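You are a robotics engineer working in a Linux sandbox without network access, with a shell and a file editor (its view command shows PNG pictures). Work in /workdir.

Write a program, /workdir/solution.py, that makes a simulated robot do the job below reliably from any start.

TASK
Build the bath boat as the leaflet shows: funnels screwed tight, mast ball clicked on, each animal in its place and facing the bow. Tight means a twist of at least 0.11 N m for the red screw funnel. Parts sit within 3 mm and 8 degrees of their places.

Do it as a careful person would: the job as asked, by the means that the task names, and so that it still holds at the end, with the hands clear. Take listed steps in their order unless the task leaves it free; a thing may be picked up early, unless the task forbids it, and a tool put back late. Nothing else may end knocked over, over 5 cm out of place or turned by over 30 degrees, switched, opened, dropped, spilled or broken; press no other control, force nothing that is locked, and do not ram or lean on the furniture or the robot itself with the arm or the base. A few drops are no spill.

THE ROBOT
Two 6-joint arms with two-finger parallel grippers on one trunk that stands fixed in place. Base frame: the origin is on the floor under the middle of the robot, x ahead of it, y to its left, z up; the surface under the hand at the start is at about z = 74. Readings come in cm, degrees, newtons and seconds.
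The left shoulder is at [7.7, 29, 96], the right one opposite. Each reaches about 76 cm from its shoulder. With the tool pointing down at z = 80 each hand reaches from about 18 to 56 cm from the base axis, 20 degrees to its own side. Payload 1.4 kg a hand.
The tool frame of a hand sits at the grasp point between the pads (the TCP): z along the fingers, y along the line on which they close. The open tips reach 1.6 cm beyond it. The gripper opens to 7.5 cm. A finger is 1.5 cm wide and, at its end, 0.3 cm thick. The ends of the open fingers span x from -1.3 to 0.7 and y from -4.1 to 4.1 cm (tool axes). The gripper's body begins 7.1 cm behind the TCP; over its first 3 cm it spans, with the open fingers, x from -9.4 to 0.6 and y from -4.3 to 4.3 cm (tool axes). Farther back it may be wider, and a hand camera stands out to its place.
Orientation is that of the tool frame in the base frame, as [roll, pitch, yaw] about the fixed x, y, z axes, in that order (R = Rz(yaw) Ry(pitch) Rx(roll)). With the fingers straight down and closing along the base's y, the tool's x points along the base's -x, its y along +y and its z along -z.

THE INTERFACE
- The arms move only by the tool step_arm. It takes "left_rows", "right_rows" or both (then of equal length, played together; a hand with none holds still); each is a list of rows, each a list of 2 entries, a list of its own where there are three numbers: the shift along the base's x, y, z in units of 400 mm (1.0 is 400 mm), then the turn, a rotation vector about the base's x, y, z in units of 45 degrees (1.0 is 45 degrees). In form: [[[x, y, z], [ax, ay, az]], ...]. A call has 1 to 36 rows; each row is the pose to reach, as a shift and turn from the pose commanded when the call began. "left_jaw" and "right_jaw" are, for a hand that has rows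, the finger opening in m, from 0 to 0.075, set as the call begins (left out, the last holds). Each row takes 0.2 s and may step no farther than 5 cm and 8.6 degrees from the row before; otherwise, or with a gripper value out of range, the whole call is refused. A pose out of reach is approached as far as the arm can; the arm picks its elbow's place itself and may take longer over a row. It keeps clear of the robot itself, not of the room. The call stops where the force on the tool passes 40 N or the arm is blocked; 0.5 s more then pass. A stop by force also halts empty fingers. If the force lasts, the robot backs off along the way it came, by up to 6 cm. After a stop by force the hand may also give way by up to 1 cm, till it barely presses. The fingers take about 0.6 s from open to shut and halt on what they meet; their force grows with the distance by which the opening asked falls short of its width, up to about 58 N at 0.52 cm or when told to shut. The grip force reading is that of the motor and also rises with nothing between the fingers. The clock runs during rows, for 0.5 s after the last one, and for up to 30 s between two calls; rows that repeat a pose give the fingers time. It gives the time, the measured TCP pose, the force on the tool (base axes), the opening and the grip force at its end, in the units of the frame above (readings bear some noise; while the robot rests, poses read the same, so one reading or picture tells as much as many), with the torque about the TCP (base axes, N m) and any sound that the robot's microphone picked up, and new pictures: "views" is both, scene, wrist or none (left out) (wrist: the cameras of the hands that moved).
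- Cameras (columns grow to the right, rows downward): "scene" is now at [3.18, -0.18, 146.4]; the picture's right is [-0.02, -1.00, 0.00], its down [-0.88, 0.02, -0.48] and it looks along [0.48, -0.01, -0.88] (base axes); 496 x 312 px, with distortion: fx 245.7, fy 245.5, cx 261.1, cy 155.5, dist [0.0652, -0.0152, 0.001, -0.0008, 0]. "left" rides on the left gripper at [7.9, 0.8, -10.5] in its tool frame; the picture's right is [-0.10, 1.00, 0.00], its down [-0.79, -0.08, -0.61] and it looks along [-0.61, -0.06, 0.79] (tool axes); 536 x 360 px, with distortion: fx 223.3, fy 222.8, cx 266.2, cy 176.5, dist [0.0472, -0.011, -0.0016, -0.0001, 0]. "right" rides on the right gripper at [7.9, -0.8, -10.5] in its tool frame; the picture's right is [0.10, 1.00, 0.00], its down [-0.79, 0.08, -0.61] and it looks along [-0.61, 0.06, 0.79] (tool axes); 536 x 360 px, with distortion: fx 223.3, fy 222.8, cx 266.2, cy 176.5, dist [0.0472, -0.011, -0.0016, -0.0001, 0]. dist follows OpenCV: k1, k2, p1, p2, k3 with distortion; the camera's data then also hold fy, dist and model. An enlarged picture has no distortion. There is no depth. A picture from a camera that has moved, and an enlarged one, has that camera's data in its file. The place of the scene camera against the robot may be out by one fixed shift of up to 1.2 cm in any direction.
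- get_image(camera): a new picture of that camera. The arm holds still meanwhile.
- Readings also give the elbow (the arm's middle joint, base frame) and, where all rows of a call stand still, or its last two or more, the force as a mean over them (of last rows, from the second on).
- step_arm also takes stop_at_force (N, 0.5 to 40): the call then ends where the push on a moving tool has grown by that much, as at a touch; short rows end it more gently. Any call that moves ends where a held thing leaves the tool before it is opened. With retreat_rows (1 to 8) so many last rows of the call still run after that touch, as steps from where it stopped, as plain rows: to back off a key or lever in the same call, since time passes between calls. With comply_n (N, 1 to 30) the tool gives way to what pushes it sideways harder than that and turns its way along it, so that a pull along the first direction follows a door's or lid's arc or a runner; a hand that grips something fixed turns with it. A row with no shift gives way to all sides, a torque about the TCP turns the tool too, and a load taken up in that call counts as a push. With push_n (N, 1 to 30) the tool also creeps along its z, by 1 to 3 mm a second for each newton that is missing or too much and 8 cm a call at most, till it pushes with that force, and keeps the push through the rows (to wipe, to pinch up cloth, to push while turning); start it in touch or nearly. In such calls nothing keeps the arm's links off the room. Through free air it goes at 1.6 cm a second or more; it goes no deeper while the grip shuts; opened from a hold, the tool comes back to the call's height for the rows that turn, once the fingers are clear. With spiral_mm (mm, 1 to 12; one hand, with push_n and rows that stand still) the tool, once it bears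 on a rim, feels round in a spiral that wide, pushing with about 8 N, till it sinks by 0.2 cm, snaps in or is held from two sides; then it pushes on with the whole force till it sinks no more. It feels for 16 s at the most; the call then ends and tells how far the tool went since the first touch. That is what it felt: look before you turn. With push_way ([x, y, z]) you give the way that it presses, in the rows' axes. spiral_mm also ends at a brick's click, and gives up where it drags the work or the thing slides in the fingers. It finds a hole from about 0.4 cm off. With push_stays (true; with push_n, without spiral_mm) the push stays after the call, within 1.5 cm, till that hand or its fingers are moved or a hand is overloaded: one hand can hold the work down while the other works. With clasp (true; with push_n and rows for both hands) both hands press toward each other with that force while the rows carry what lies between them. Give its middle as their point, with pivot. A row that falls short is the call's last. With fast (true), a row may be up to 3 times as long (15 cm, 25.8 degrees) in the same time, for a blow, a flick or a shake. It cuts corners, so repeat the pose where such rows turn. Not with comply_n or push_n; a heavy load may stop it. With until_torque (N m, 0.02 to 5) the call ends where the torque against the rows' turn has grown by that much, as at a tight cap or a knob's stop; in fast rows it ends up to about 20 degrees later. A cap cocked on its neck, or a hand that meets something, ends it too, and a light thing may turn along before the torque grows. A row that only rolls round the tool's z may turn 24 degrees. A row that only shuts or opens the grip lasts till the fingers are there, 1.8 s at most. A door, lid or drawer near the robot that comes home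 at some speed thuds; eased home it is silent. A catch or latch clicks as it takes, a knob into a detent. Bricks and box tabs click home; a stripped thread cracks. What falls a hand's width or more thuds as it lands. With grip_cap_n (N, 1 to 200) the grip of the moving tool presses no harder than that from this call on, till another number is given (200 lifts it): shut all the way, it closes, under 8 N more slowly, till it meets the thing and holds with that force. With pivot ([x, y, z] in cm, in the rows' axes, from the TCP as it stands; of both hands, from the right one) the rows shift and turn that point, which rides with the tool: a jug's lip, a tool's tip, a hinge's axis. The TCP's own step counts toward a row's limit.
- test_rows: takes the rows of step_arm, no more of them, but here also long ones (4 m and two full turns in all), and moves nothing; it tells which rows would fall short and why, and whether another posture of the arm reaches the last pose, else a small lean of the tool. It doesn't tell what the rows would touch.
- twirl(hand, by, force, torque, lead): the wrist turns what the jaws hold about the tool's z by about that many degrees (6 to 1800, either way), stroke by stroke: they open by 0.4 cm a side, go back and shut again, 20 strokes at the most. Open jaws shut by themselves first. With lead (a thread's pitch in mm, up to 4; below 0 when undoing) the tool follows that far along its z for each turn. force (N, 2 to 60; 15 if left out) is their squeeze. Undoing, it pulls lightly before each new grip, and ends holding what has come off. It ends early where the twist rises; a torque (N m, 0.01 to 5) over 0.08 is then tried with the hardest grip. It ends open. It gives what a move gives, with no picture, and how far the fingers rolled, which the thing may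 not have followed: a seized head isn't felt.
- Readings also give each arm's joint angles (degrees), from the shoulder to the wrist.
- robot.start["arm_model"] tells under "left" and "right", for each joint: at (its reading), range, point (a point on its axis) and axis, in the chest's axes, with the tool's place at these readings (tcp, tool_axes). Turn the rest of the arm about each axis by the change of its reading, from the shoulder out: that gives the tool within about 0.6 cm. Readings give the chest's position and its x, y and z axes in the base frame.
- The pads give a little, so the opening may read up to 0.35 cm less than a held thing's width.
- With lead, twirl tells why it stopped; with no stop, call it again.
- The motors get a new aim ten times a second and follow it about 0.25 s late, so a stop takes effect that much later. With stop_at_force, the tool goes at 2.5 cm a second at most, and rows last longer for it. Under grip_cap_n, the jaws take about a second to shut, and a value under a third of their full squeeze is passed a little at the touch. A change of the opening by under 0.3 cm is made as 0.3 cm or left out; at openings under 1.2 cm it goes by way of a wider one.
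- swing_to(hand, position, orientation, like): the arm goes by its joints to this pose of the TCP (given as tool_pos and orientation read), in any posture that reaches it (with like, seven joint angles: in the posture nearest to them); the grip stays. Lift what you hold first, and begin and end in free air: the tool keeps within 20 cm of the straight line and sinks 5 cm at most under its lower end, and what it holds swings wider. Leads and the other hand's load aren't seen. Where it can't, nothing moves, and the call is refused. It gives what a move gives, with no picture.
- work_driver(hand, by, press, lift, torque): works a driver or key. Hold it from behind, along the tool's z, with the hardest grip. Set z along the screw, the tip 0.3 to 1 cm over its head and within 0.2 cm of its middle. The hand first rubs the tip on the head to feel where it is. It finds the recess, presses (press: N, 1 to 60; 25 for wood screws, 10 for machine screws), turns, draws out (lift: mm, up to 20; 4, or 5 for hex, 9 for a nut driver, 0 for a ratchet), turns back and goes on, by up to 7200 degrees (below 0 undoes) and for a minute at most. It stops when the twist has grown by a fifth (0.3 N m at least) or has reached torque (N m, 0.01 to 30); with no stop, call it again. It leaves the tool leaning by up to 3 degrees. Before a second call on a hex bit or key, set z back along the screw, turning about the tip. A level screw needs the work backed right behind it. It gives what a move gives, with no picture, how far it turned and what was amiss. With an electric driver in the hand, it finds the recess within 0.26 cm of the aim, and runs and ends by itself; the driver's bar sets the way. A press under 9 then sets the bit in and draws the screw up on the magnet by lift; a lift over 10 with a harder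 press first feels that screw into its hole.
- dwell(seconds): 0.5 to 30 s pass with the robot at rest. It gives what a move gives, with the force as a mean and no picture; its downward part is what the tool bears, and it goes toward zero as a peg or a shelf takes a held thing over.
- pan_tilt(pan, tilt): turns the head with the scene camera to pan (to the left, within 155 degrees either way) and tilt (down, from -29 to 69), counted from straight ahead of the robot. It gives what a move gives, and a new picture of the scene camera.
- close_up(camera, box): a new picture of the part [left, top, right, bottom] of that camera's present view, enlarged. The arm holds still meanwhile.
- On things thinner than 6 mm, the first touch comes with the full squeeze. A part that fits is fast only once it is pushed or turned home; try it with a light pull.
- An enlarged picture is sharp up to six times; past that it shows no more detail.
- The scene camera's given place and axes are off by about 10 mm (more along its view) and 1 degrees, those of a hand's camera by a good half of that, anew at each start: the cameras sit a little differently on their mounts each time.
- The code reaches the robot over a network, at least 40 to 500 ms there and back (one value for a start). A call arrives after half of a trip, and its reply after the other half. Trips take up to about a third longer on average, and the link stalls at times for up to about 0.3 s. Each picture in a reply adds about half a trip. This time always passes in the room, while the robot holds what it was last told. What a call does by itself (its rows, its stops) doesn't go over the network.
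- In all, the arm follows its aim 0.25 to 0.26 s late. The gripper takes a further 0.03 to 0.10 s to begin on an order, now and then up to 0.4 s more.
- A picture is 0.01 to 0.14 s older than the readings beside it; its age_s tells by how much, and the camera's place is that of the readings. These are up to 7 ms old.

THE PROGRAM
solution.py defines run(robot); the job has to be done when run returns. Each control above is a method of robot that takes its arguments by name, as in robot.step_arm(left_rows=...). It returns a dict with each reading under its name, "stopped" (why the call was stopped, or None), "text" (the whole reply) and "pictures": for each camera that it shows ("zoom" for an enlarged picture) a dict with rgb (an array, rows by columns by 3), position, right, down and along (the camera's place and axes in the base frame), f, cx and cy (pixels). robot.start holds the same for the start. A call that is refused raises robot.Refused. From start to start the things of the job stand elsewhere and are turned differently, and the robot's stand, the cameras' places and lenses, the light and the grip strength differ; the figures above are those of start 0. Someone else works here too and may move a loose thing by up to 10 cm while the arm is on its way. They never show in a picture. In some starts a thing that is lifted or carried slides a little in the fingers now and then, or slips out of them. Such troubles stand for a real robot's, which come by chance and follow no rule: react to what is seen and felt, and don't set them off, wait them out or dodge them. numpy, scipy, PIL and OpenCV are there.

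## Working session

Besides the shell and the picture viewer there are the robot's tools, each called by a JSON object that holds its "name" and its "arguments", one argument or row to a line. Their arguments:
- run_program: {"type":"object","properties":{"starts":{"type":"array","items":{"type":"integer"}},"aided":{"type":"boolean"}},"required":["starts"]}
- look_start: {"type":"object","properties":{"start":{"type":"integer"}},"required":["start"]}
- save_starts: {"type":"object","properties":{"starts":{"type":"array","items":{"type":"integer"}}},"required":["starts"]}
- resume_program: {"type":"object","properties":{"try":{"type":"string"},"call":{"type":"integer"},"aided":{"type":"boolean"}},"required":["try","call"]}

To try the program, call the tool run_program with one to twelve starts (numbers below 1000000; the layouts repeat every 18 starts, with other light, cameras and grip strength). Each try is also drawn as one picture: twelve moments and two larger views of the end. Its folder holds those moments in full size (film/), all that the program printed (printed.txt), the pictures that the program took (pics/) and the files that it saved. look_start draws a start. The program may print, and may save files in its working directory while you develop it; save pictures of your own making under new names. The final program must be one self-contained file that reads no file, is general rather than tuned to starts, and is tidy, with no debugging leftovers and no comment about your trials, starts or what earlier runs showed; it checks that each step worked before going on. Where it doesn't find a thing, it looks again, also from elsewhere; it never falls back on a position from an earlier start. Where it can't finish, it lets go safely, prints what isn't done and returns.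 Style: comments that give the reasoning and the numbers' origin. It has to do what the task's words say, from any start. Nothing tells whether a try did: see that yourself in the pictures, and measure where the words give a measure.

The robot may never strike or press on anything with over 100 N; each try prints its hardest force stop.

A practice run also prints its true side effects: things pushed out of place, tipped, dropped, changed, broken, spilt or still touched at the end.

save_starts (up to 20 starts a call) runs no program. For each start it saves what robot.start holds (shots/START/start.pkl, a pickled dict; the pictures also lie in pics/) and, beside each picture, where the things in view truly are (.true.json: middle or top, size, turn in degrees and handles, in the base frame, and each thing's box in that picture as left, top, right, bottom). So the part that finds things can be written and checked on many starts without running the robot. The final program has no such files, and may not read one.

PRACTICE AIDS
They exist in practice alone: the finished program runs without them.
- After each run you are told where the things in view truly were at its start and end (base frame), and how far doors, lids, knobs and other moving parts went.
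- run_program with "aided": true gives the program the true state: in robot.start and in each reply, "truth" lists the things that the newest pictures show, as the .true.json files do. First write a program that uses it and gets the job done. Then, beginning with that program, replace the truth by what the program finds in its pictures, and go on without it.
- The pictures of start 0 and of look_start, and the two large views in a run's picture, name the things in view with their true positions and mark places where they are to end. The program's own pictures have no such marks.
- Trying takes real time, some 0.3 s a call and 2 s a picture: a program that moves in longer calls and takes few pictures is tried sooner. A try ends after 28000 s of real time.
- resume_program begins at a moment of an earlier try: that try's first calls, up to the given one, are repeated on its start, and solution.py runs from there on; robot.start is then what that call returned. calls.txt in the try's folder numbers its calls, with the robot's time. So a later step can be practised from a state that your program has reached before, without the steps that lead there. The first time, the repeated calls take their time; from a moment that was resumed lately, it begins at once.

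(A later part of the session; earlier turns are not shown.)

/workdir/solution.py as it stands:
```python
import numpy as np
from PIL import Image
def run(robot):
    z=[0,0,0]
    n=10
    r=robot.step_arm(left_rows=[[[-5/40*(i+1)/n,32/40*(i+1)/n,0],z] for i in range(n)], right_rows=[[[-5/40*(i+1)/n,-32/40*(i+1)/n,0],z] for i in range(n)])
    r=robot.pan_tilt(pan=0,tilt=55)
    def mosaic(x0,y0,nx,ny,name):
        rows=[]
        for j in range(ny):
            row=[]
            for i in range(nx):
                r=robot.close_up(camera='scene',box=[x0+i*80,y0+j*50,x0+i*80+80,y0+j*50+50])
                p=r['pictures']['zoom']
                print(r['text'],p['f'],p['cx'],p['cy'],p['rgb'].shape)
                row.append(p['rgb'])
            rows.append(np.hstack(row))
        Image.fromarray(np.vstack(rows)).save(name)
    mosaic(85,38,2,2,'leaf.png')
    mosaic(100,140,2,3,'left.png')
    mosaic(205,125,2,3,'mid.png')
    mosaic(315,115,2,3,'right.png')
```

View /workdir/pics/lay0.png

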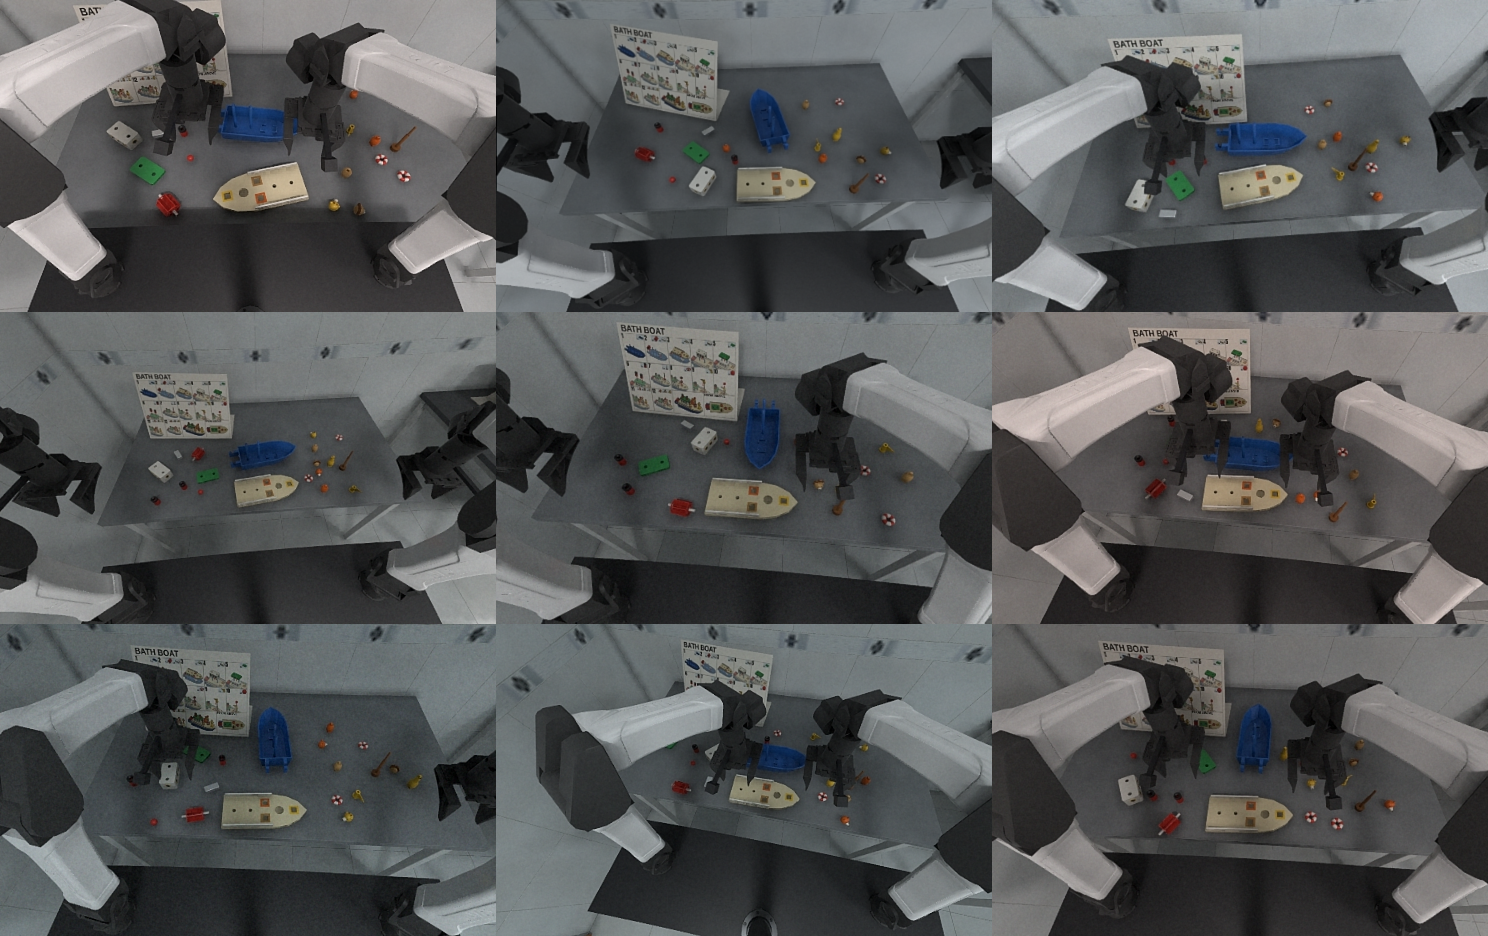

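View /workdir/pics/lay1.png

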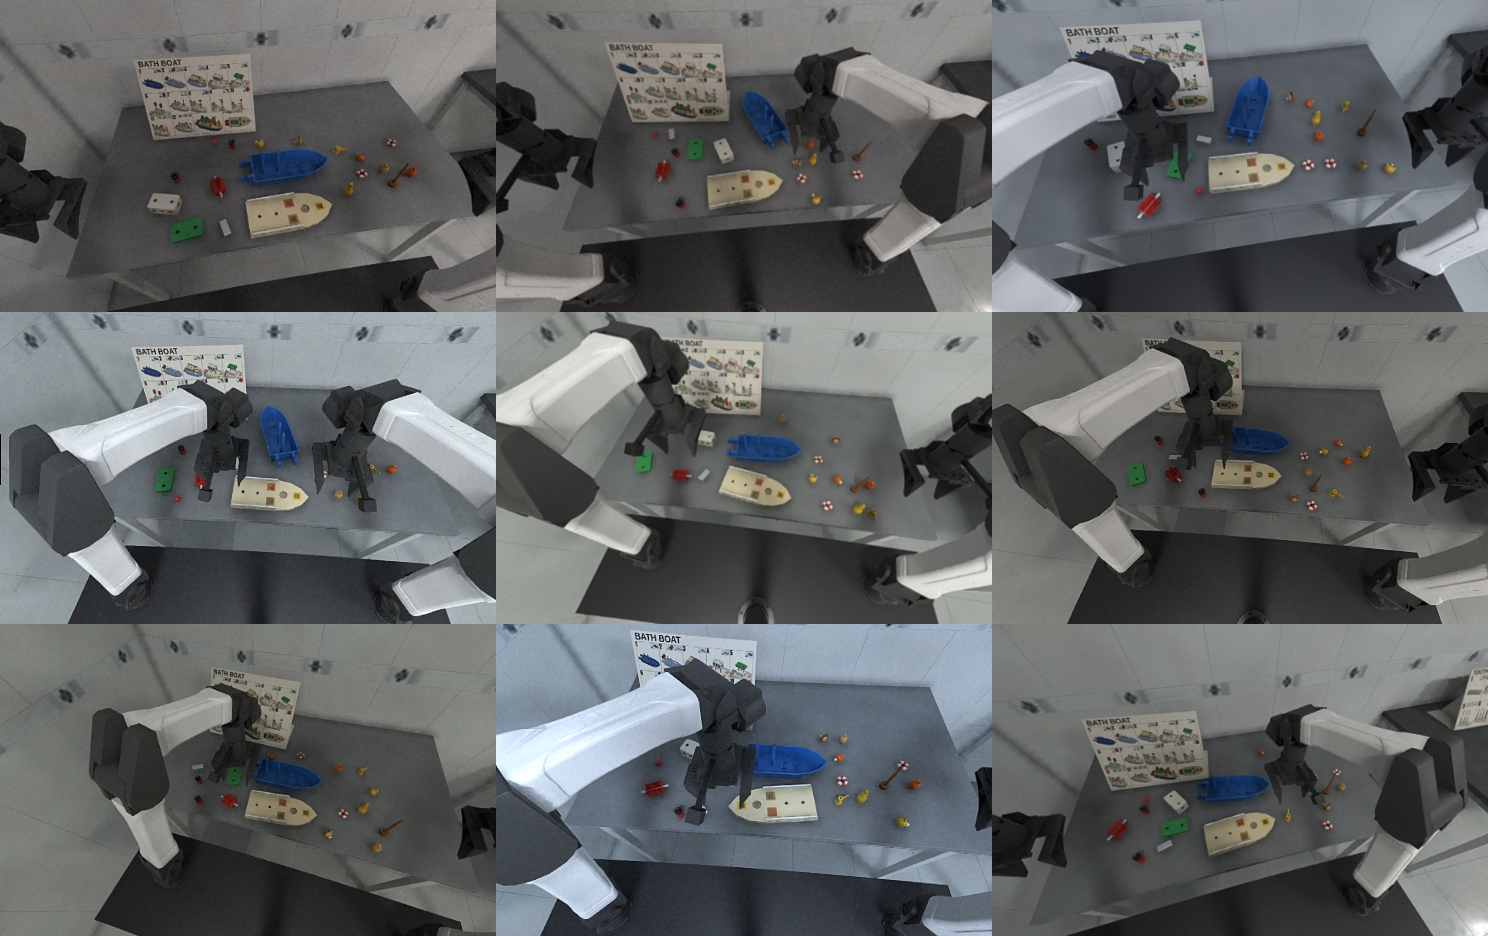

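```bash
cd /workdir
mkdir -p src; cat > src/base0.py <<'EOF'
import numpy as np, cv2, time, pickle
from scipy.spatial.transform import Rotation as Rot
from PIL import Image
def rotvec(v): return cv2.Rodrigues(np.asarray(v,float))[0]
def logrot(R): return Rot.from_matrix(R).as_rotvec()
def pose(R=np.eye(3),p=(0,0,0)):
    T=np.eye(4);T[:3,:3]=R;T[:3,3]=p;return T
def Rz(d): return rotvec([0,0,np.radians(d)])
def Ry(d): return rotvec([0,np.radians(d),0])
def Rx(d): return rotvec([np.radians(d),0,0])
DOWN=np.diag([-1.,1,-1])
def hand(p,yaw=0,tilt=0): return pose(Rz(yaw)@Ry(-tilt)@DOWN,p)
def read(r,s): return pose(Rot.from_euler('xyz',r[s+'_orientation'],degrees=True).as_matrix(),r[s+'_tool_pos'])
class Rig:
    def __init__(s,robot):
        s.robot=robot; s.r=robot.start; s.cmd={k:read(s.r,k) for k in('left','right')}; s.log=[]; s.shots=[]
    def T(s,k): return read(s.r,k)
    def path(s,k,Ts,**kw):
        C=s.cmd[k]
        rows=[[list((T[:3,3]-C[:3,3])/40),list(np.degrees(logrot(T[:3,:3]@C[:3,:3].T))/45)] for T in Ts]
        s.r=s.robot.step_arm(**{k+'_rows':rows},**kw); s.cmd[k]=Ts[-1].copy()
        s.log.append((k,[T.copy() for T in Ts],{a:b for a,b in s.r.items() if a not in('pictures','truth')}))
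        if s.r['stopped']: print('STOP',s.r['stopped'])
        return s.r
    def go(s,k,T,step=4,hold=0,**kw):
        C=s.cmd[k]; d=T[:3,3]-C[:3,3]; w=logrot(T[:3,:3]@C[:3,:3].T)
        n=int(max(1,np.ceil(np.linalg.norm(d)/step),np.ceil(np.degrees(np.linalg.norm(w))/8)))
        return s.path(k,[pose(rotvec(w*(i+1)/n)@C[:3,:3],C[:3,3]+d*(i+1)/n) for i in range(n)]+[T]*hold,**kw)
    def shot(s,cam,box=None,tag=''):
        r=s.robot.get_image(camera=cam) if box is None else s.robot.close_up(camera=cam,box=[float(b) for b in box])
        p=dict(r['pictures']['zoom' if box is not None else cam]); p.update(cam=cam,tag=tag,r={a:b for a,b in s.r.items() if a not in('pictures','truth')})
        s.shots.append(p); return p
    def save(s): pickle.dump((s.log,s.shots,{a:b for a,b in s.robot.start.items()}),open('data.pkl','wb'))
def aim(eye,at,side):
    """hand pose whose camera is at eye and looks at 'at'"""
    a=np.array(at,float)-eye; a/=np.linalg.norm(a)
    yaw=np.degrees(np.arctan2(a[1],a[0])); el=np.degrees(np.arccos(-a[2]))
    T=hand((0,0,0),yaw,el-37.5+15); T[:3,3]=eye-T[:3,:3]@[7.9,0,-10.5]; return T
EOF
cat src/base0.py - > solution.py <<'EOF'
def run(robot):
    t0=time.time()
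    g=Rig(robot)
    g.go('left',hand((28,38,98)))
    P=hand((40,-3,88),45)
    g.go('right',hand((34,-10,97),30))
    g.go('right',P,hold=2)
    def off(d): T=P.copy(); T[:3,3]+=d; return T
    def show(tag):
        T=g.T('right'); C=g.cmd['right']
        print(tag,'cmd',np.round((C-P)[:3,3]*10,1),'got',np.round((T-P)[:3,3]*10,1),'rot',np.round(np.degrees(logrot(T[:3,:3]@P[:3,:3].T)),1),g.r['right_force'],g.r['right_joint angles'],g.r['t'])
    show('first')
    g.r=robot.dwell(seconds=2); show('dwell')
    for ax in range(3):
        for v in [.1,.2,.3,.4,.6,.8,.7,.6,.5,.4,.2,0]:
            d=np.zeros(3); d[ax]=v
            g.go('right',off(d)); show('xyz'[ax])
    print('real',time.time()-t0); t0=time.time()
    for i in range(5): g.shot('right')
    print('real 5 pics',time.time()-t0); t0=time.time()
    for i in range(5): g.shot('right',[180,60,360,180])
    print('real 5 zooms',time.time()-t0, time.time()); t0=time.time()
    a=np.random.rand(1000,1000); b=a@a; print('matmul',time.time()-t0); t0=time.time()
    x=0
    for i in range(3000000): x+=i
    print('loop',time.time()-t0)
    import os; print(os.cpu_count(), os.getcwd())
    g.save()
EOF
```

```text
(no output)
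```

{"name": "run_program", "arguments": {
  "starts": [0,2,5,7]
}}

```text
start 0: the program ran to its end; ended at 48 s after 50 calls; force stops 0; side effects: none; picture: runs/004_start0/film.png
truly, at the start (base frame, cm): blue boat hull middle [51.8, -2.7, 80.1], turned -97.0 degrees; steel ballast bar middle [49.9, 30.5, 74.8], turned -75.0 degrees; red paddle wheel middle [24.3, 23.5, 76.1], turned 135.0 degrees; cream boat deck middle [28.9, -2.5, 75.4], turned 102.0 degrees; white boat cabin middle [48.1, 40.9, 76.0], turned 56.0 degrees; green cabin roof middle [36.1, 32.1, 74.5], turned -123.0 degrees; brown boat mast middle [43.3, -48.2, 80.3], turned -65.0 degrees; striped lifebuoy middle [33.2, -48.1, 74.6], turned 124.0 degrees; striped lifebuoy middle [39.0, -42.7, 74.6], turned 176.0 degrees; yellow pennant middle [49.4, -34.1, 75.5], turned -26.0 degrees; giraffe body middle [49.1, -25.3, 77.4], turned -117.0 degrees; giraffe head middle [23.9, -24.6, 75.8], turned -31.0 degrees; lion body middle [33.7, -29.8, 76.3], turned -132.0 degrees; lion head middle [22.2, -31.6, 75.8], turned -106.0 degrees; fox body middle [45.3, -41.5, 76.3], turned -164.0 degrees; fox head middle [66.9, -38.8, 75.7], turned 4.0 degrees
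truly, at the end (base frame, cm): blue boat hull middle [51.8, -2.7, 80.1], turned -97.0 degrees; steel ballast bar middle [49.9, 30.5, 74.8], turned -75.0 degrees; red paddle wheel middle [24.3, 23.5, 76.1], turned 135.0 degrees; cream boat deck middle [28.9, -2.5, 75.4], turned 102.0 degrees; white boat cabin middle [48.1, 40.9, 76.0], turned 56.0 degrees; green cabin roof middle [36.1, 32.1, 74.5], turned -123.0 degrees; brown boat mast middle [43.3, -48.2, 80.3], turned -65.0 degrees; striped lifebuoy middle [33.2, -48.1, 74.6], turned 124.0 degrees; yellow pennant middle [49.4, -34.1, 75.5], turned -26.0 degrees; giraffe body middle [49.1, -25.3, 77.4], turned -117.0 degrees; giraffe head middle [23.9, -24.6, 75.8], turned -31.0 degrees; lion body middle [33.7, -29.8, 76.3], turned -132.0 degrees; lion head middle [22.2, -31.6, 75.8], turned -106.0 degrees; fox body middle [45.3, -41.5, 76.3], turned -164.0 degrees; fox head middle [66.9, -38.8, 75.7], turned 4.0 degrees; red screw funnel middle [49.9, 22.7, 75.8], turned -37.0 degrees
 cmd [0. 8. 0.] got [ 0.9  4.8 -0.7] rot [-0.   0.1  0.2] [-7.2, -7.9, -1.5] [39.5, 52.6, 0.0, 51.4, 76.1, 89.9, -5.8] 26.5
y cmd [0. 7. 0.] got [1.1 5.5 0.3] rot [0.1 0.  0.3] [-1.3, -3.3, -0.9] [39.5, 52.5, 0.0, 51.3, 76.1, 89.9, -5.8] 27.4
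y cmd [0. 6. 0.] got [1.1 5.6 0.2] rot [0.1 0.  0.3] [-2.4, -2.8, -1.3] [39.5, 52.5, 0.0, 51.3, 76.1, 89.9, -5.8] 28.4
y cmd [0. 5. 0.] got [1.1 5.3 0.2] rot [0.1 0.  0.2] [0.3, 0.7, -0.2] [39.5, 52.5, 0.0, 51.4, 76.0, 89.9, -5.8] 29.4
y cmd [0. 4. 0.] got [ 1.2  4.9 -0.2] rot [0.1 0.  0.2] [3.3, 3.2, 0.4] [39.4, 52.4, 0.0, 51.5, 76.0, 89.9, -5.8] 30.3
y cmd [0. 2. 0.] got [-0.8  2.2 -2.8] rot [-0.4  0.5  0.1] [4.0, 3.2, 0.2] [39.3, 52.3, 0.0, 52.6, 75.8, 89.9, -5.8] 31.3
y cmd [0. 0. 0.] got [-2.   0.6 -4.9] rot [-0.5  0.8 -0. ] [5.7, 5.2, 0.8] [39.2, 52.1, 0.0, 53.3, 75.5, 89.9, -5.8] 32.2
z cmd [0. 0. 1.] got [-2.1  0.7 -4.9] rot [-0.5  0.8 -0. ] [4.6, 2.7, 0.5] [39.2, 52.2, 0.0, 53.2, 75.5, 89.9, -5.8] 33.3
z cmd [0. 0. 2.] got [-1.9  0.5 -4.4] rot [-0.5  0.8 -0. ] [4.2, 5.1, 0.3] [39.2, 52.1, 0.0, 53.3, 75.5, 89.9, -5.8] 34.3
z cmd [0. 0. 3.] got [-1.9  0.4 -4.4] rot [-0.5  0.8 -0. ] [4.6, 4.1, -0.6] [39.2, 52.1, 0.0, 53.2, 75.5, 89.9, -5.8] 35.2
z cmd [0. 0. 4.] got [-1.6  0.1 -4.4] rot [-0.5  0.8 -0. ] [3.1, 2.8, -1.5] [39.2, 52.1, 0.0, 53.2, 75.6, 89.9, -5.8] 36.3
z cmd [0. 0. 6.] got [-2.5 -0.3 -3.7] rot [-0.7  1.  -0. ] [-0.5, -0.7, -2.2] [39.2, 52.2, 0.0, 52.9, 76.1, 89.9, -5.8] 37.2
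z cmd [0. 0. 8.] got [-2.6 -0.5 -3. ] rot [-0.7  1.  -0. ] [0.2, 0.3, -2.1] [39.2, 52.2, 0.0, 52.8, 76.3, 89.9, -5.8] 38.2
z cmd [0. 0. 7.] got [-2.4 -0.5 -3. ] rot [-0.6  0.9 -0. ] [1.7, 2.1, -2.0] [39.2, 52.2, 0.0, 52.8, 76.2, 89.9, -5.8] 39.2
z cmd [0. 0. 6.] got [-2.5 -0.3 -3. ] rot [-0.7  1.  -0. ] [-1.2, 0.7, -1.7] [39.2, 52.2, 0.0, 52.8, 76.2, 89.9, -5.8] 40.3
z cmd [0. 0. 5.] got [-2.3 -0.5 -2.8] rot [-0.6  0.9 -0. ] [5.2, 3.1, -1.6] [39.1, 52.1, 0.0, 52.9, 76.1, 89.9, -5.9] 41.3
z cmd [0. 0. 4.] got [-2.4 -0.5 -2.9] rot [-0.6  0.9 -0. ] [1.5, 2.5, -0.4] [39.1, 52.1, 0.0, 52.9, 76.1, 89.9, -5.8] 42.2
z cmd [0. 0. 2.] got [-1.9 -0.4 -3.1] rot [-0.6  0.8 -0. ] [4.0, 4.2, 0.7] [39.1, 52.1, 0.0, 53.0, 75.9, 89.9, -5.8] 43.3
z cmd [0. 0. 0.] got [-1.8  0.4 -4. ] rot [-0.5  0.8 -0. ] [3.8, 2.9, 1.7] [39.2, 52.0, 0.0, 53.3, 75.6, 89.9, -5.8] 44.2
real 17.255699396133423
real 5 pics 2.5355889797210693
real 5 zooms 2.219114303588867 1798092638.6399677
matmul 0.04720664024353027
loop 0.1161036491394043
2 /workdir/runs/004_start0

start 2: the program ran to its end; ended at 40 s after 50 calls; force stops 0; side effects: none; picture: runs/004_start2/film.png
truly, at the start (base frame, cm): blue boat hull middle [51.8, -6.9, 80.1], turned -94.0 degrees; steel ballast bar middle [27.6, 24.1, 74.8], turned -97.0 degrees; cream boat deck middle [35.4, -5.9, 75.4], turned -82.0 degrees; white boat cabin middle [33.8, 32.5, 76.0], turned -16.0 degrees; green cabin roof middle [37.1, 21.5, 74.5], turned 35.0 degrees; brown boat mast middle [39.4, -37.2, 80.3], turned -83.0 degrees; striped lifebuoy middle [38.8, -43.4, 74.6], turned 113.0 degrees; striped lifebuoy middle [66.0, -27.5, 74.6], turned -107.0 degrees; yellow pennant middle [37.1, -31.1, 75.5], turned -140.0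 degrees; giraffe body middle [45.5, -45.0, 77.4], turned -128.0 degrees; giraffe head middle [48.1, -57.9, 75.8], turned 165.0 degrees; lion body middle [48.4, -28.3, 76.3], turned 144.0 degrees; lion head middle [68.5, -35.1, 75.8], turned 3.0 degrees; fox body middle [51.2, -34.5, 76.3], turned 91.0 degrees; fox head middle [28.6, -41.1, 75.7], turned 52.0 degrees; red screw funnel middle [45.6, 14.1, 75.8], turned 12.0 degrees
truly, at the end (base frame, cm): blue boat hull middle [51.8, -6.9, 80.1], turned -94.0 degrees; steel ballast bar middle [27.6, 24.1, 74.8], turned -97.0 degrees; red paddle wheel middle [54.2, 29.1, 76.1], turned -40.0 degrees; cream boat deck middle [35.4, -5.9, 75.4], turned -82.0 degrees; white boat cabin middle [33.8, 32.5, 76.0], turned -16.0 degrees; green cabin roof middle [37.1, 21.5, 74.5], turned 35.0 degrees; brown boat mast middle [39.4, -37.2, 80.3], turned -83.0 degrees; striped lifebuoy middle [38.8, -43.4, 74.6], turned 113.0 degrees; striped lifebuoy middle [66.0, -27.5, 74.6], turned -107.0 degrees; yellow pennant middle [37.1, -31.1, 75.5], turned -140.0 degrees; giraffe body middle [45.5, -45.0, 77.4], turned -128.0 degrees; giraffe head middle [48.1, -57.9, 75.8], turned 165.0 degrees; lion body middle [48.4, -28.3, 76.3], turned 144.0 degrees; lion head middle [68.5, -35.1, 75.8], turned 3.0 degrees; fox body middle [51.2, -34.5, 76.3], turned 91.0 degrees; fox head middle [28.6, -41.1, 75.7], turned 52.0 degrees
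8. 0.] got [1.9 4.5 0.3] rot [ 0.3 -0.1  0. ] [-9.7, -8.4, -2.3] [39.3, 52.3, 0.0, 51.6, 75.9, 89.9, -5.7] 23.6
y cmd [0. 7. 0.] got [2.1 4.7 0.6] rot [ 0.3 -0.1  0. ] [-4.2, -4.3, -0.8] [39.3, 52.3, 0.0, 51.5, 75.8, 89.9, -5.7] 24.4
y cmd [0. 6. 0.] got [2.4 4.9 0.6] rot [ 0.3 -0.3  0. ] [0.8, -0.3, 0.3] [39.3, 52.3, 0.0, 51.5, 75.8, 89.9, -5.7] 25.2
y cmd [0. 5. 0.] got [2.3 4.7 0.7] rot [ 0.3 -0.3  0. ] [0.9, -0.1, 0.4] [39.3, 52.3, 0.0, 51.5, 75.8, 89.9, -5.7] 26.0
y cmd [0. 4. 0.] got [ 0.8  2.8 -2. ] rot [-0.1  0.2 -0. ] [4.5, 4.4, 2.3] [39.2, 52.3, 0.0, 52.2, 75.7, 89.9, -5.8] 26.8
y cmd [0. 2. 0.] got [-0.3  1.1 -3.8] rot [-0.4  0.5 -0.1] [4.7, 3.6, 1.1] [39.1, 52.3, 0.0, 52.7, 75.7, 89.9, -5.8] 27.6
y cmd [0. 0. 0.] got [-1.6 -0.8 -6.1] rot [-0.6  0.9 -0.2] [5.4, 5.3, 0.6] [39.0, 52.3, 0.0, 53.4, 75.5, 89.9, -5.8] 28.4
z cmd [0. 0. 1.] got [-1.7 -0.8 -5.7] rot [-0.6  0.9 -0.2] [6.0, 5.5, 0.7] [39.0, 52.2, 0.0, 53.4, 75.5, 89.9, -5.8] 29.2
z cmd [0. 0. 2.] got [-1.7 -0.8 -5.7] rot [-0.6  0.9 -0.2] [6.0, 5.9, -0.4] [39.0, 52.2, 0.0, 53.4, 75.5, 89.9, -5.8] 30.0
z cmd [0. 0. 3.] got [-1.7 -0.8 -5.7] rot [-0.6  0.9 -0.2] [4.2, 3.4, -1.1] [39.0, 52.2, 0.0, 53.4, 75.5, 89.9, -5.8] 31.0
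z cmd [0. 0. 4.] got [-2.2 -1.  -5.4] rot [-0.7  1.  -0.1] [-1.6, -0.9, -1.9] [39.1, 52.2, 0.0, 53.4, 75.7, 89.9, -5.8] 31.8
z cmd [0. 0. 6.] got [-1.7 -0.6 -3.5] rot [-0.6  0.8 -0.2] [-0.4, 0.6, -2.0] [39.1, 52.1, 0.0, 53.1, 75.8, 89.9, -5.8] 32.6
z cmd [0. 0. 8.] got [-1.6 -0.7 -1.7] rot [-0.6  0.8 -0.2] [0.6, -0.4, -2.5] [39.1, 52.1, 0.0, 52.6, 76.3, 89.9, -5.8] 33.4
z cmd [0. 0. 7.] got [-1.3 -0.6 -1.7] rot [-0.6  0.8 -0.2] [1.5, 0.6, -1.5] [39.0, 52.1, 0.0, 52.6, 76.2, 89.9, -5.8] 34.2
z cmd [0. 0. 6.] got [-1.2 -0.6 -1.7] rot [-0.5  0.8 -0.2] [0.7, 1.4, -1.3] [39.0, 52.1, 0.0, 52.6, 76.2, 89.9, -5.8] 35.0
z cmd [0. 0. 5.] got [-1.1 -0.6 -1.8] rot [-0.5  0.8 -0.2] [1.5, 2.0, 0.4] [39.0, 52.1, 0.0, 52.6, 76.2, 89.9, -5.8] 35.8
z cmd [0. 0. 4.] got [-1.  -0.5 -1.8] rot [-0.5  0.8 -0.2] [3.3, 2.4, -1.1] [39.0, 52.1, 0.0, 52.6, 76.2, 89.9, -5.8] 36.6
z cmd [0. 0. 2.] got [-1.2 -0.3 -3.6] rot [-0.5  0.8 -0.2] [5.6, 6.1, 0.7] [39.1, 52.1, 0.0, 53.0, 75.8, 89.9, -5.8] 37.4
z cmd [0. 0. 0.] got [-1.3 -0.6 -4.9] rot [-0.5  0.8 -0.2] [7.8, 6.5, 1.4] [39.1, 52.1, 0.0, 53.5, 75.4, 89.9, -5.8] 38.3
real 15.441320896148682
real 5 pics 2.212430000305176
real 5 zooms 1.923654556274414 1798092636.5430152
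matmul 0.041675567626953125
loop 0.10576438903808594
2 /workdir/runs/004_start2

start 5: the program ran to its end; ended at 45 s after 50 calls; force stops 0; side effects: none; picture: runs/004_start5/film.png
truly, at the start (base frame, cm): blue boat hull middle [52.9, 5.1, 80.1], turned -91.0 degrees; steel ballast bar middle [35.3, 24.9, 74.8], turned 69.0 degrees; red paddle wheel middle [36.4, 34.7, 76.1], turned -117.0 degrees; cream boat deck middle [38.0, 5.0, 75.4], turned -87.0 degrees; white boat cabin middle [64.3, 19.5, 76.0], turned 102.0 degrees; green cabin roof middle [57.2, 32.1, 74.5], turned 80.0 degrees; brown boat mast middle [32.5, -23.5, 80.3], turned -77.0 degrees; striped lifebuoy middle [59.0, -29.3, 74.6], turned -159.0 degrees; striped lifebuoy middle [56.8, -18.2, 74.6], turned 106.0 degrees; yellow pennant middle [39.6, -36.6, 75.5], turned 158.0 degrees; giraffe body middle [66.6, 2.9, 77.4], turned 78.0 degrees; giraffe head middle [63.8, -19.8, 75.8], turned -74.0 degrees; lion body middle [48.5, -31.5, 76.3], turned -162.0 degrees; lion head middle [70.1, -3.8, 75.8], turned 159.0 degrees; fox body middle [37.5, -12.9, 76.3], turned -115.0 degrees; fox head middle [39.2, -18.8, 75.7], turned 162.0 degrees
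truly, at the end (base frame, cm): blue boat hull middle [52.9, 5.1, 80.1], turned -91.0 degrees; steel ballast bar middle [35.3, 24.9, 74.8], turned 69.0 degrees; red paddle wheel middle [36.4, 34.7, 76.1], turned -117.0 degrees; cream boat deck middle [38.0, 5.0, 75.4], turned -87.0 degrees; white boat cabin middle [64.3, 19.5, 76.0], turned 102.0 degrees; green cabin roof middle [57.2, 32.1, 74.5], turned 80.0 degrees; brown boat mast middle [32.5, -23.5, 80.3], turned -77.0 degrees; striped lifebuoy middle [59.0, -29.3, 74.6], turned -159.0 degrees; striped lifebuoy middle [56.8, -18.2, 74.6], turned 106.0 degrees; yellow pennant middle [39.6, -36.6, 75.5], turned 158.0 degrees; giraffe body middle [66.6, 2.9, 77.4], turned 78.0 degrees; giraffe head middle [63.8, -19.8, 75.8], turned -74.0 degrees; lion body middle [48.5, -31.5, 76.3], turned -162.0 degrees; lion head middle [70.1, -3.8, 75.8], turned 159.0 degrees; fox body middle [37.5, -12.9, 76.3], turned -115.0 degrees; fox head middle [39.2, -18.8, 75.7], turned 162.0 degrees
md [0. 8. 0.] got [0.8 6.  2. ] rot [0.1 0.  0.1] [-5.3, -4.3, -1.7] [39.5, 52.6, 0.0, 50.8, 76.5, 89.9, -5.6] 25.1
y cmd [0. 7. 0.] got [0.8 6.1 2. ] rot [0.1 0.  0.1] [-4.6, -4.1, -1.3] [39.5, 52.5, 0.0, 50.8, 76.5, 89.9, -5.6] 26.0
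y cmd [0. 6. 0.] got [0.9 6.  2. ] rot [ 0.2 -0.1  0.1] [-2.1, -1.5, -0.7] [39.5, 52.5, 0.0, 50.9, 76.5, 89.9, -5.6] 27.0
y cmd [0. 5. 0.] got [0.8 5.6 1.8] rot [0.1 0.  0.1] [4.4, 2.0, 1.5] [39.5, 52.4, 0.0, 51.0, 76.4, 89.9, -5.6] 27.9
y cmd [0. 4. 0.] got [0.5 4.4 0.9] rot [ 0.   0.1 -0. ] [6.1, 5.9, 1.7] [39.4, 52.4, 0.0, 51.3, 76.4, 89.9, -5.6] 28.8
y cmd [0. 2. 0.] got [-1.1  2.4 -2.4] rot [-0.3  0.6 -0. ] [4.3, 4.1, 1.5] [39.3, 52.4, 0.0, 52.2, 76.0, 89.9, -5.6] 29.7
y cmd [0. 0. 0.] got [-2.7 -0.1 -6.3] rot [-0.7  1.  -0.1] [8.4, 6.8, 0.8] [39.2, 52.2, 0.0, 53.5, 75.5, 89.9, -5.7] 30.7
z cmd [0. 0. 1.] got [-2.8 -0.3 -6.3] rot [-0.8  1.1 -0.1] [0.6, 2.2, -1.2] [39.2, 52.3, 0.0, 53.4, 75.6, 89.9, -5.7] 31.6
z cmd [0. 0. 2.] got [-2.7 -0.3 -6.3] rot [-0.8  1.1 -0.1] [1.3, 0.8, -1.1] [39.2, 52.3, 0.0, 53.4, 75.6, 89.9, -5.7] 32.5
z cmd [0. 0. 3.] got [-2.7 -0.4 -5.8] rot [-0.7  1.  -0.1] [7.2, 5.5, -0.3] [39.2, 52.3, 0.0, 53.4, 75.6, 89.9, -5.7] 33.5
z cmd [0. 0. 4.] got [-3.3 -0.6 -5.8] rot [-0.8  1.1 -0.1] [-0.6, 0.1, -2.0] [39.2, 52.3, 0.0, 53.2, 75.9, 89.9, -5.7] 34.4
z cmd [0. 0. 6.] got [-3.5 -1.1 -4.8] rot [-0.9  1.2 -0.1] [-0.5, 0.4, -2.5] [39.2, 52.2, 0.0, 53.2, 76.1, 89.9, -5.7] 35.3
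z cmd [0. 0. 8.] got [-2.7 -0.5 -1.3] rot [-0.7  1.  -0.1] [-5.3, -3.4, -3.7] [39.2, 52.2, 0.0, 52.4, 76.6, 89.9, -5.7] 36.3
z cmd [0. 0. 7.] got [-2.5 -0.6 -1.1] rot [-0.7  1.  -0.2] [0.7, 0.2, -0.9] [39.1, 52.1, 0.0, 52.5, 76.6, 89.9, -5.7] 37.2
z cmd [0. 0. 6.] got [-2.3 -0.2 -0.8] rot [-0.6  0.9 -0.2] [-2.3, -1.4, -1.8] [39.2, 52.2, 0.0, 52.3, 76.6, 89.9, -5.7] 38.1
z cmd [0. 0. 5.] got [-1.9  0.  -0.4] rot [-0.6  0.8 -0.2] [1.5, 2.3, -0.8] [39.1, 52.2, 0.0, 52.2, 76.6, 89.9, -5.7] 39.1
z cmd [0. 0. 4.] got [-2.   0.2 -0.6] rot [-0.5  0.8 -0.1] [3.3, 3.9, 1.0] [39.2, 52.1, 0.0, 52.3, 76.5, 89.9, -5.7] 40.0
z cmd [0. 0. 2.] got [-0.9  0.8 -0.9] rot [-0.4  0.6 -0.2] [4.1, 4.0, 0.2] [39.2, 52.1, 0.0, 52.4, 76.2, 89.9, -5.7] 41.0
z cmd [0. 0. 0.] got [-1.9  0.6 -3.3] rot [-0.4  0.7 -0.1] [-0.4, 0.8, -1.1] [39.2, 52.1, 0.0, 53.0, 75.8, 89.9, -5.7] 41.9
real 16.49748992919922
real 5 pics 2.591296434402466
real 5 zooms 2.287336587905884 1798092637.4456549
matmul 0.053832054138183594
loop 0.12124967575073242
2 /workdir/runs/004_start5

start 7: the program ran to its end; ended at 37 s after 50 calls; force stops 0; side effects: none; picture: runs/004_start7/film.png
truly, at the start (base frame, cm): blue boat hull middle [54.1, 4.8, 80.1], turned -90.0 degrees; steel ballast bar middle [38.0, 29.5, 74.8], turned -2.0 degrees; red paddle wheel middle [33.1, 39.3, 76.1], turned -7.0 degrees; cream boat deck middle [37.3, 5.0, 75.4], turned -90.0 degrees; white boat cabin middle [52.7, 30.1, 76.0], turned 138.0 degrees; green cabin roof middle [56.2, 56.1, 74.5], turned 72.0 degrees; brown boat mast middle [47.2, -28.7, 80.3], turned -119.0 degrees; striped lifebuoy middle [40.4, -18.1, 74.6], turned 140.0 degrees; striped lifebuoy middle [71.3, 4.6, 74.6], turned 93.0 degrees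; yellow pennant middle [71.0, -14.1, 75.5], turned 78.0 degrees; giraffe body middle [46.8, -20.7, 77.4], turned 146.0 degrees; giraffe head middle [68.7, -35.6, 75.8], turned 81.0 degrees; lion body middle [40.5, -26.7, 76.3], turned -21.0 degrees; lion head middle [57.0, -24.8, 75.8], turned -137.0 degrees; fox body middle [50.3, -34.6, 76.3], turned -19.0 degrees; fox head middle [31.6, -26.4, 75.7], turned -147.0 degrees
truly, at the end (base frame, cm): blue boat hull middle [54.1, 4.8, 80.1], turned -90.0 degrees; steel ballast bar middle [38.0, 29.5, 74.8], turned -2.0 degrees; red paddle wheel middle [33.1, 39.3, 76.1], turned -7.0 degrees; cream boat deck middle [37.3, 5.0, 75.4], turned -90.0 degrees; white boat cabin middle [52.7, 30.1, 76.0], turned 138.0 degrees; green cabin roof middle [56.2, 56.1, 74.5], turned 72.0 degrees; brown boat mast middle [47.2, -28.7, 80.3], turned -119.0 degrees; striped lifebuoy middle [40.4, -18.1, 74.6], turned 140.0 degrees; striped lifebuoy middle [71.3, 4.6, 74.6], turned 93.0 degrees; yellow pennant middle [71.0, -14.1, 75.5], turned 78.0 degrees; giraffe body middle [46.8, -20.7, 77.4], turned 146.0 degrees; giraffe head middle [68.7, -35.6, 75.8], turned 81.0 degrees; lion body middle [40.5, -26.7, 76.3], turned -21.0 degrees; lion head middle [57.0, -24.8, 75.8], turned -137.0 degrees; fox body middle [50.3, -34.6, 76.3], turned -19.0 degrees; fox head middle [31.6, -26.4, 75.7], turned -147.0 degrees
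2.1  4.7 -3.4] rot [-0.4  0.5  0.2] [-6.7, -7.3, -2.0] [39.6, 52.5, 0.0, 52.2, 75.9, 89.9, -5.5] 21.6
y cmd [0. 7. 0.] got [-1.3  4.9 -2.9] rot [-0.2  0.4  0.1] [2.0, 1.1, -0.7] [39.6, 52.5, 0.0, 52.1, 75.8, 89.9, -5.5] 22.4
y cmd [0. 6. 0.] got [-1.2  4.8 -3. ] rot [-0.2  0.4  0.1] [-0.8, -0.3, -0.7] [39.6, 52.5, 0.0, 52.1, 75.8, 89.9, -5.5] 23.1
y cmd [0. 5. 0.] got [-1.   4.8 -2.7] rot [-0.1  0.3  0.1] [10.2, 7.4, 0.5] [39.6, 52.4, 0.0, 52.2, 75.7, 89.9, -5.5] 23.9
y cmd [0. 4. 0.] got [-0.4  3.9 -3.1] rot [-0.2  0.4 -0. ] [4.3, 4.4, 0.7] [39.4, 52.5, 0.0, 52.2, 75.7, 89.9, -5.6] 24.7
y cmd [0. 2. 0.] got [-1.6  1.4 -4.8] rot [-0.4  0.7 -0.1] [0.2, 0.8, -0.3] [39.3, 52.4, 0.0, 52.9, 75.6, 89.9, -5.6] 25.4
y cmd [0. 0. 0.] got [-2.9 -0.3 -5.8] rot [-0.5  0.8 -0.2] [7.2, 6.0, 1.3] [39.2, 51.8, 0.0, 54.1, 75.0, 89.9, -5.6] 26.2
z cmd [0. 0. 1.] got [-3.3 -0.1 -5.6] rot [-0.6  0.8 -0.2] [7.7, 5.8, -0.1] [39.2, 51.8, 0.0, 54.1, 75.1, 89.9, -5.6] 27.0
z cmd [0. 0. 2.] got [-3.3 -0.7 -5.5] rot [-0.6  0.9 -0.2] [-0.2, -0.4, -1.7] [39.2, 51.8, 0.0, 54.1, 75.3, 89.9, -5.6] 27.7
z cmd [0. 0. 3.] got [-3.2 -0.6 -5.5] rot [-0.6  0.9 -0.2] [0.8, -0.5, -1.8] [39.2, 51.8, 0.0, 54.1, 75.2, 89.9, -5.6] 28.5
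z cmd [0. 0. 4.] got [-3.5 -0.9 -5.1] rot [-0.7  1.  -0.2] [-0.2, 0.1, -1.7] [39.2, 51.8, 0.0, 54.0, 75.4, 89.9, -5.6] 29.3
z cmd [0. 0. 6.] got [-2.6 -0.8 -2.5] rot [-0.6  0.8 -0.2] [-1.2, -0.5, -2.8] [39.2, 51.8, 0.0, 53.4, 75.9, 89.9, -5.6] 30.1
z cmd [0. 0. 8.] got [-3.1 -1.2 -1.5] rot [-0.6  0.9 -0.2] [-0.6, 1.1, -2.3] [39.2, 51.8, 0.0, 53.2, 76.2, 89.9, -5.6] 30.8
z cmd [0. 0. 7.] got [-3.1 -0.9 -1.6] rot [-0.6  0.9 -0.2] [1.0, 1.6, -2.1] [39.2, 51.8, 0.0, 53.2, 76.1, 89.9, -5.6] 31.6
z cmd [0. 0. 6.] got [-3.  -0.8 -1.6] rot [-0.6  0.9 -0.2] [2.9, 1.7, -1.2] [39.2, 51.8, 0.0, 53.2, 76.1, 89.9, -5.6] 32.3
z cmd [0. 0. 5.] got [-2.6  0.  -1.2] rot [-0.4  0.7 -0.2] [5.5, 4.3, 0.9] [39.2, 51.7, 0.0, 53.3, 75.9, 89.9, -5.6] 33.1
z cmd [0. 0. 4.] got [-2.5 -0.2 -1.2] rot [-0.4  0.7 -0.2] [5.4, 4.1, 0.8] [39.2, 51.7, 0.0, 53.3, 75.9, 89.9, -5.6] 33.9
z cmd [0. 0. 2.] got [-2.1  0.4 -1.7] rot [-0.4  0.6 -0.2] [4.8, 3.4, 1.2] [39.2, 51.7, 0.0, 53.4, 75.6, 89.9, -5.6] 34.7
z cmd [0. 0. 0.] got [-1.4  0.2 -3. ] rot [-0.4  0.5 -0.2] [3.1, 2.7, -0.1] [39.1, 51.7, 0.0, 53.6, 75.3, 89.9, -5.6] 35.4
real 14.057612895965576
real 5 pics 2.280256986618042
real 5 zooms 1.988816738128662 1798092634.571131
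matmul 0.0642232894897461
loop 0.1244955062866211
2 /workdir/runs/004_start7
```

```bash
cd /workdir; ls runs; tail -n 6 runs/*_start[0257]/printed.txt | cut -c1-200 | tail -32; cat $(ls -d runs/*_start2 | tail -1)/printed.txt | head -40
```

```text
001_start0
003_start0
004_start0
004_start2
004_start5
004_start7

==> runs/004_start0/printed.txt <==
real 17.255699396133423
real 5 pics 2.5355889797210693
real 5 zooms 2.219114303588867 1798092638.6399677
matmul 0.04720664024353027
loop 0.1161036491394043
2 /workdir/runs/004_start0

==> runs/004_start2/printed.txt <==
real 15.441320896148682
real 5 pics 2.212430000305176
real 5 zooms 1.923654556274414 1798092636.5430152
matmul 0.041675567626953125
loop 0.10576438903808594
2 /workdir/runs/004_start2

==> runs/004_start5/printed.txt <==
real 16.49748992919922
real 5 pics 2.591296434402466
real 5 zooms 2.287336587905884 1798092637.4456549
matmul 0.053832054138183594
loop 0.12124967575073242
2 /workdir/runs/004_start5

==> runs/004_start7/printed.txt <==
real 14.057612895965576
real 5 pics 2.280256986618042
real 5 zooms 1.988816738128662 1798092634.571131
matmul 0.0642232894897461
loop 0.1244955062866211
2 /workdir/runs/004_start7
first cmd [0. 0. 0.] got [ 2.7 -1.1  4.8] rot [ 0.6 -0.6 -0.7] [1.6, 0.5, 0.7] [38.7, 50.4, 0.0, 53.9, 74.8, 89.9, -5.7] 6.3
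dwell cmd [0. 0. 0.] got [ 2.4 -1.3  4.6] rot [ 0.6 -0.6 -0.7] [-2.9, -2.8, 0.0] [38.7, 50.5, 0.0, 53.9, 74.9, 89.9, -5.7] 8.9
x cmd [1. 0. 0.] got [ 2.6 -1.1  4.1] rot [ 0.5 -0.5 -0.6] [-6.5, -5.6, -0.7] [38.7, 50.7, 0.0, 53.6, 75.0, 89.9, -5.7] 9.8
x cmd [2. 0. 0.] got [ 3.6 -0.6  3.4] rot [ 0.5 -0.5 -0.6] [-6.2, -5.7, -0.8] [38.7, 51.0, 0.0, 53.1, 75.1, 89.9, -5.7] 10.6
x cmd [3. 0. 0.] got [ 3.6 -0.5  3.5] rot [ 0.5 -0.5 -0.6] [-5.7, -4.3, -1.1] [38.7, 51.0, 0.0, 53.1, 75.1, 89.9, -5.7] 11.4
x cmd [4. 0. 0.] got [ 4.8 -1.   3.1] rot [ 0.5 -0.5 -0.6] [-9.5, -9.6, -2.5] [38.5, 51.2, 0.0, 52.9, 75.2, 89.9, -5.9] 12.2
x cmd [6. 0. 0.] got [6.5 0.5 2.9] rot [ 0.6 -0.6 -0.5] [-7.3, -3.7, -1.3] [38.6, 51.8, 0.0, 51.8, 75.6, 89.9, -6.0] 13.0
x cmd [8. 0. 0.] got [8.2 0.2 3.4] rot [ 0.6 -0.6 -0.4] [-7.2, -5.4, -2.3] [38.4, 52.3, 0.0, 50.8, 76.1, 89.9, -6.2] 13.8
x cmd [7. 0. 0.] got [7.9 1.9 3.5] rot [ 0.7 -0.7 -0.3] [2.7, 2.1, 0.6] [38.6, 52.3, 0.0, 50.7, 76.0, 89.9, -6.2] 14.6
x cmd [6. 0. 0.] got [7.7 2.1 3.4] rot [ 0.7 -0.7 -0.2] [5.6, 3.6, 1.4] [38.6, 52.3, 0.0, 50.7, 76.0, 89.9, -6.2] 15.4
x cmd [5. 0. 0.] got [ 5.7 -1.   0.7] rot [ 0.2 -0.1 -0.3] [9.0, 6.9, 1.3] [38.5, 52.3, 0.0, 51.5, 76.0, 89.9, -6.2] 16.2
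x cmd [4. 0. 0.] got [ 5.5 -0.2  0.6] rot [ 0.2 -0.1 -0.2] [3.5, 2.3, 1.1] [38.6, 52.3, 0.0, 51.5, 76.0, 89.9, -6.2] 17.1
x cmd [2. 0. 0.] got [ 2.3 -2.2 -3.5] rot [-0.4  0.6 -0.2] [6.3, 5.9, 1.2] [38.6, 52.3, 0.0, 52.6, 75.8, 89.9, -6.2] 17.9
x cmd [0. 0. 0.] got [ 0.5 -2.8 -5.3] rot [-0.6  0.8 -0.2] [6.1, 3.8, 0.3] [38.7, 52.3, 0.0, 53.1, 75.6, 89.9, -6.1] 18.7
y cmd [0. 1. 0.] got [ 0.  -2.8 -5.6] rot [-0.6  0.9 -0.2] [2.4, 0.1, -0.2] [38.7, 52.3, 0.0, 53.1, 75.7, 89.9, -6.1] 19.5
y cmd [0. 2. 0.] got [ 0.2 -2.4 -5.5] rot [-0.6  0.9 -0.1] [4.2, 2.7, -0.6] [38.8, 52.3, 0.0, 53.2, 75.6, 89.9, -6.1] 20.3
y cmd [0. 3. 0.] got [-0.7 -1.7 -5.8] rot [-0.6  0.9 -0. ] [1.6, 0.2, -0.1] [38.9, 52.3, 0.0, 53.2, 75.7, 89.9, -6.1] 21.1
y cmd [0. 4. 0.] got [-0.9 -1.5 -5.6] rot [-0.6  0.9 -0. ] [-1.3, -0.9, -1.2] [39.0, 52.3, 0.0, 53.1, 75.7, 89.9, -6.0] 21.9
y cmd [0. 6. 0.] got [ 0.8  2.6 -2.1] rot [-0.1  0.2 -0. ] [-4.1, -3.5, -1.9] [39.2, 52.3, 0.0, 52.2, 75.7, 89.9, -5.8] 22.7
y cmd [0. 8. 0.] got [1.9 4.5 0.3] rot [ 0.3 -0.1  0. ] [-9.7, -8.4, -2.3] [39.3, 52.3, 0.0, 51.6, 75.9, 89.9, -5.7] 23.6
y cmd [0. 7. 0.] got [2.1 4.7 0.6] rot [ 0.3 -0.1  0. ] [-4.2, -4.3, -0.8] [39.3, 52.3, 0.0, 51.5, 75.8, 89.9, -5.7] 24.4
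y cmd [0. 6. 0.] got [2.4 4.9 0.6] rot [ 0.3 -0.3  0. ] [0.8, -0.3, 0.3] [39.3, 52.3, 0.0, 51.5, 75.8, 89.9, -5.7] 25.2
y cmd [0. 5. 0.] got [2.3 4.7 0.7] rot [ 0.3 -0.3  0. ] [0.9, -0.1, 0.4] [39.3, 52.3, 0.0, 51.5, 75.8, 89.9, -5.7] 26.0
y cmd [0. 4. 0.] got [ 0.8  2.8 -2. ] rot [-0.1  0.2 -0. ] [4.5, 4.4, 2.3] [39.2, 52.3, 0.0, 52.2, 75.7, 89.9, -5.8] 26.8
y cmd [0. 2. 0.] got [-0.3  1.1 -3.8] rot [-0.4  0.5 -0.1] [4.7, 3.6, 1.1] [39.1, 52.3, 0.0, 52.7, 75.7, 89.9, -5.8] 27.6
y cmd [0. 0. 0.] got [-1.6 -0.8 -6.1] rot [-0.6  0.9 -0.2] [5.4, 5.3, 0.6] [39.0, 52.3, 0.0, 53.4, 75.5, 89.9, -5.8] 28.4
z cmd [0. 0. 1.] got [-1.7 -0.8 -5.7] rot [-0.6  0.9 -0.2] [6.0, 5.5, 0.7] [39.0, 52.2, 0.0, 53.4, 75.5, 89.9, -5.8] 29.2
z cmd [0. 0. 2.] got [-1.7 -0.8 -5.7] rot [-0.6  0.9 -0.2] [6.0, 5.9, -0.4] [39.0, 52.2, 0.0, 53.4, 75.5, 89.9, -5.8] 30.0
z cmd [0. 0. 3.] got [-1.7 -0.8 -5.7] rot [-0.6  0.9 -0.2] [4.2, 3.4, -1.1] [39.0, 52.2, 0.0, 53.4, 75.5, 89.9, -5.8] 31.0
z cmd [0. 0. 4.] got [-2.2 -1.  -5.4] rot [-0.7  1.  -0.1] [-1.6, -0.9, -1.9] [39.1, 52.2, 0.0, 53.4, 75.7, 89.9, -5.8] 31.8
z cmd [0. 0. 6.] got [-1.7 -0.6 -3.5] rot [-0.6  0.8 -0.2] [-0.4, 0.6, -2.0] [39.1, 52.1, 0.0, 53.1, 75.8, 89.9, -5.8] 32.6
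z cmd [0. 0. 8.] got [-1.6 -0.7 -1.7] rot [-0.6  0.8 -0.2] [0.6, -0.4, -2.5] [39.1, 52.1, 0.0, 52.6, 76.3, 89.9, -5.8] 33.4
z cmd [0. 0. 7.] got [-1.3 -0.6 -1.7] rot [-0.6  0.8 -0.2] [1.5, 0.6, -1.5] [39.0, 52.1, 0.0, 52.6, 76.2, 89.9, -5.8] 34.2
z cmd [0. 0. 6.] got [-1.2 -0.6 -1.7] rot [-0.5  0.8 -0.2] [0.7, 1.4, -1.3] [39.0, 52.1, 0.0, 52.6, 76.2, 89.9, -5.8] 35.0
z cmd [0. 0. 5.] got [-1.1 -0.6 -1.8] rot [-0.5  0.8 -0.2] [1.5, 2.0, 0.4] [39.0, 52.1, 0.0, 52.6, 76.2, 89.9, -5.8] 35.8
z cmd [0. 0. 4.] got [-1.  -0.5 -1.8] rot [-0.5  0.8 -0.2] [3.3, 2.4, -1.1] [39.0, 52.1, 0.0, 52.6, 76.2, 89.9, -5.8] 36.6
z cmd [0. 0. 2.] got [-1.2 -0.3 -3.6] rot [-0.5  0.8 -0.2] [5.6, 6.1, 0.7] [39.1, 52.1, 0.0, 53.0, 75.8, 89.9, -5.8] 37.4
z cmd [0. 0. 0.] got [-1.3 -0.6 -4.9] rot [-0.5  0.8 -0.2] [7.8, 6.5, 1.4] [39.1, 52.1, 0.0, 53.5, 75.4, 89.9, -5.8] 38.3
real 15.441320896148682
real 5 pics 2.212430000305176
```

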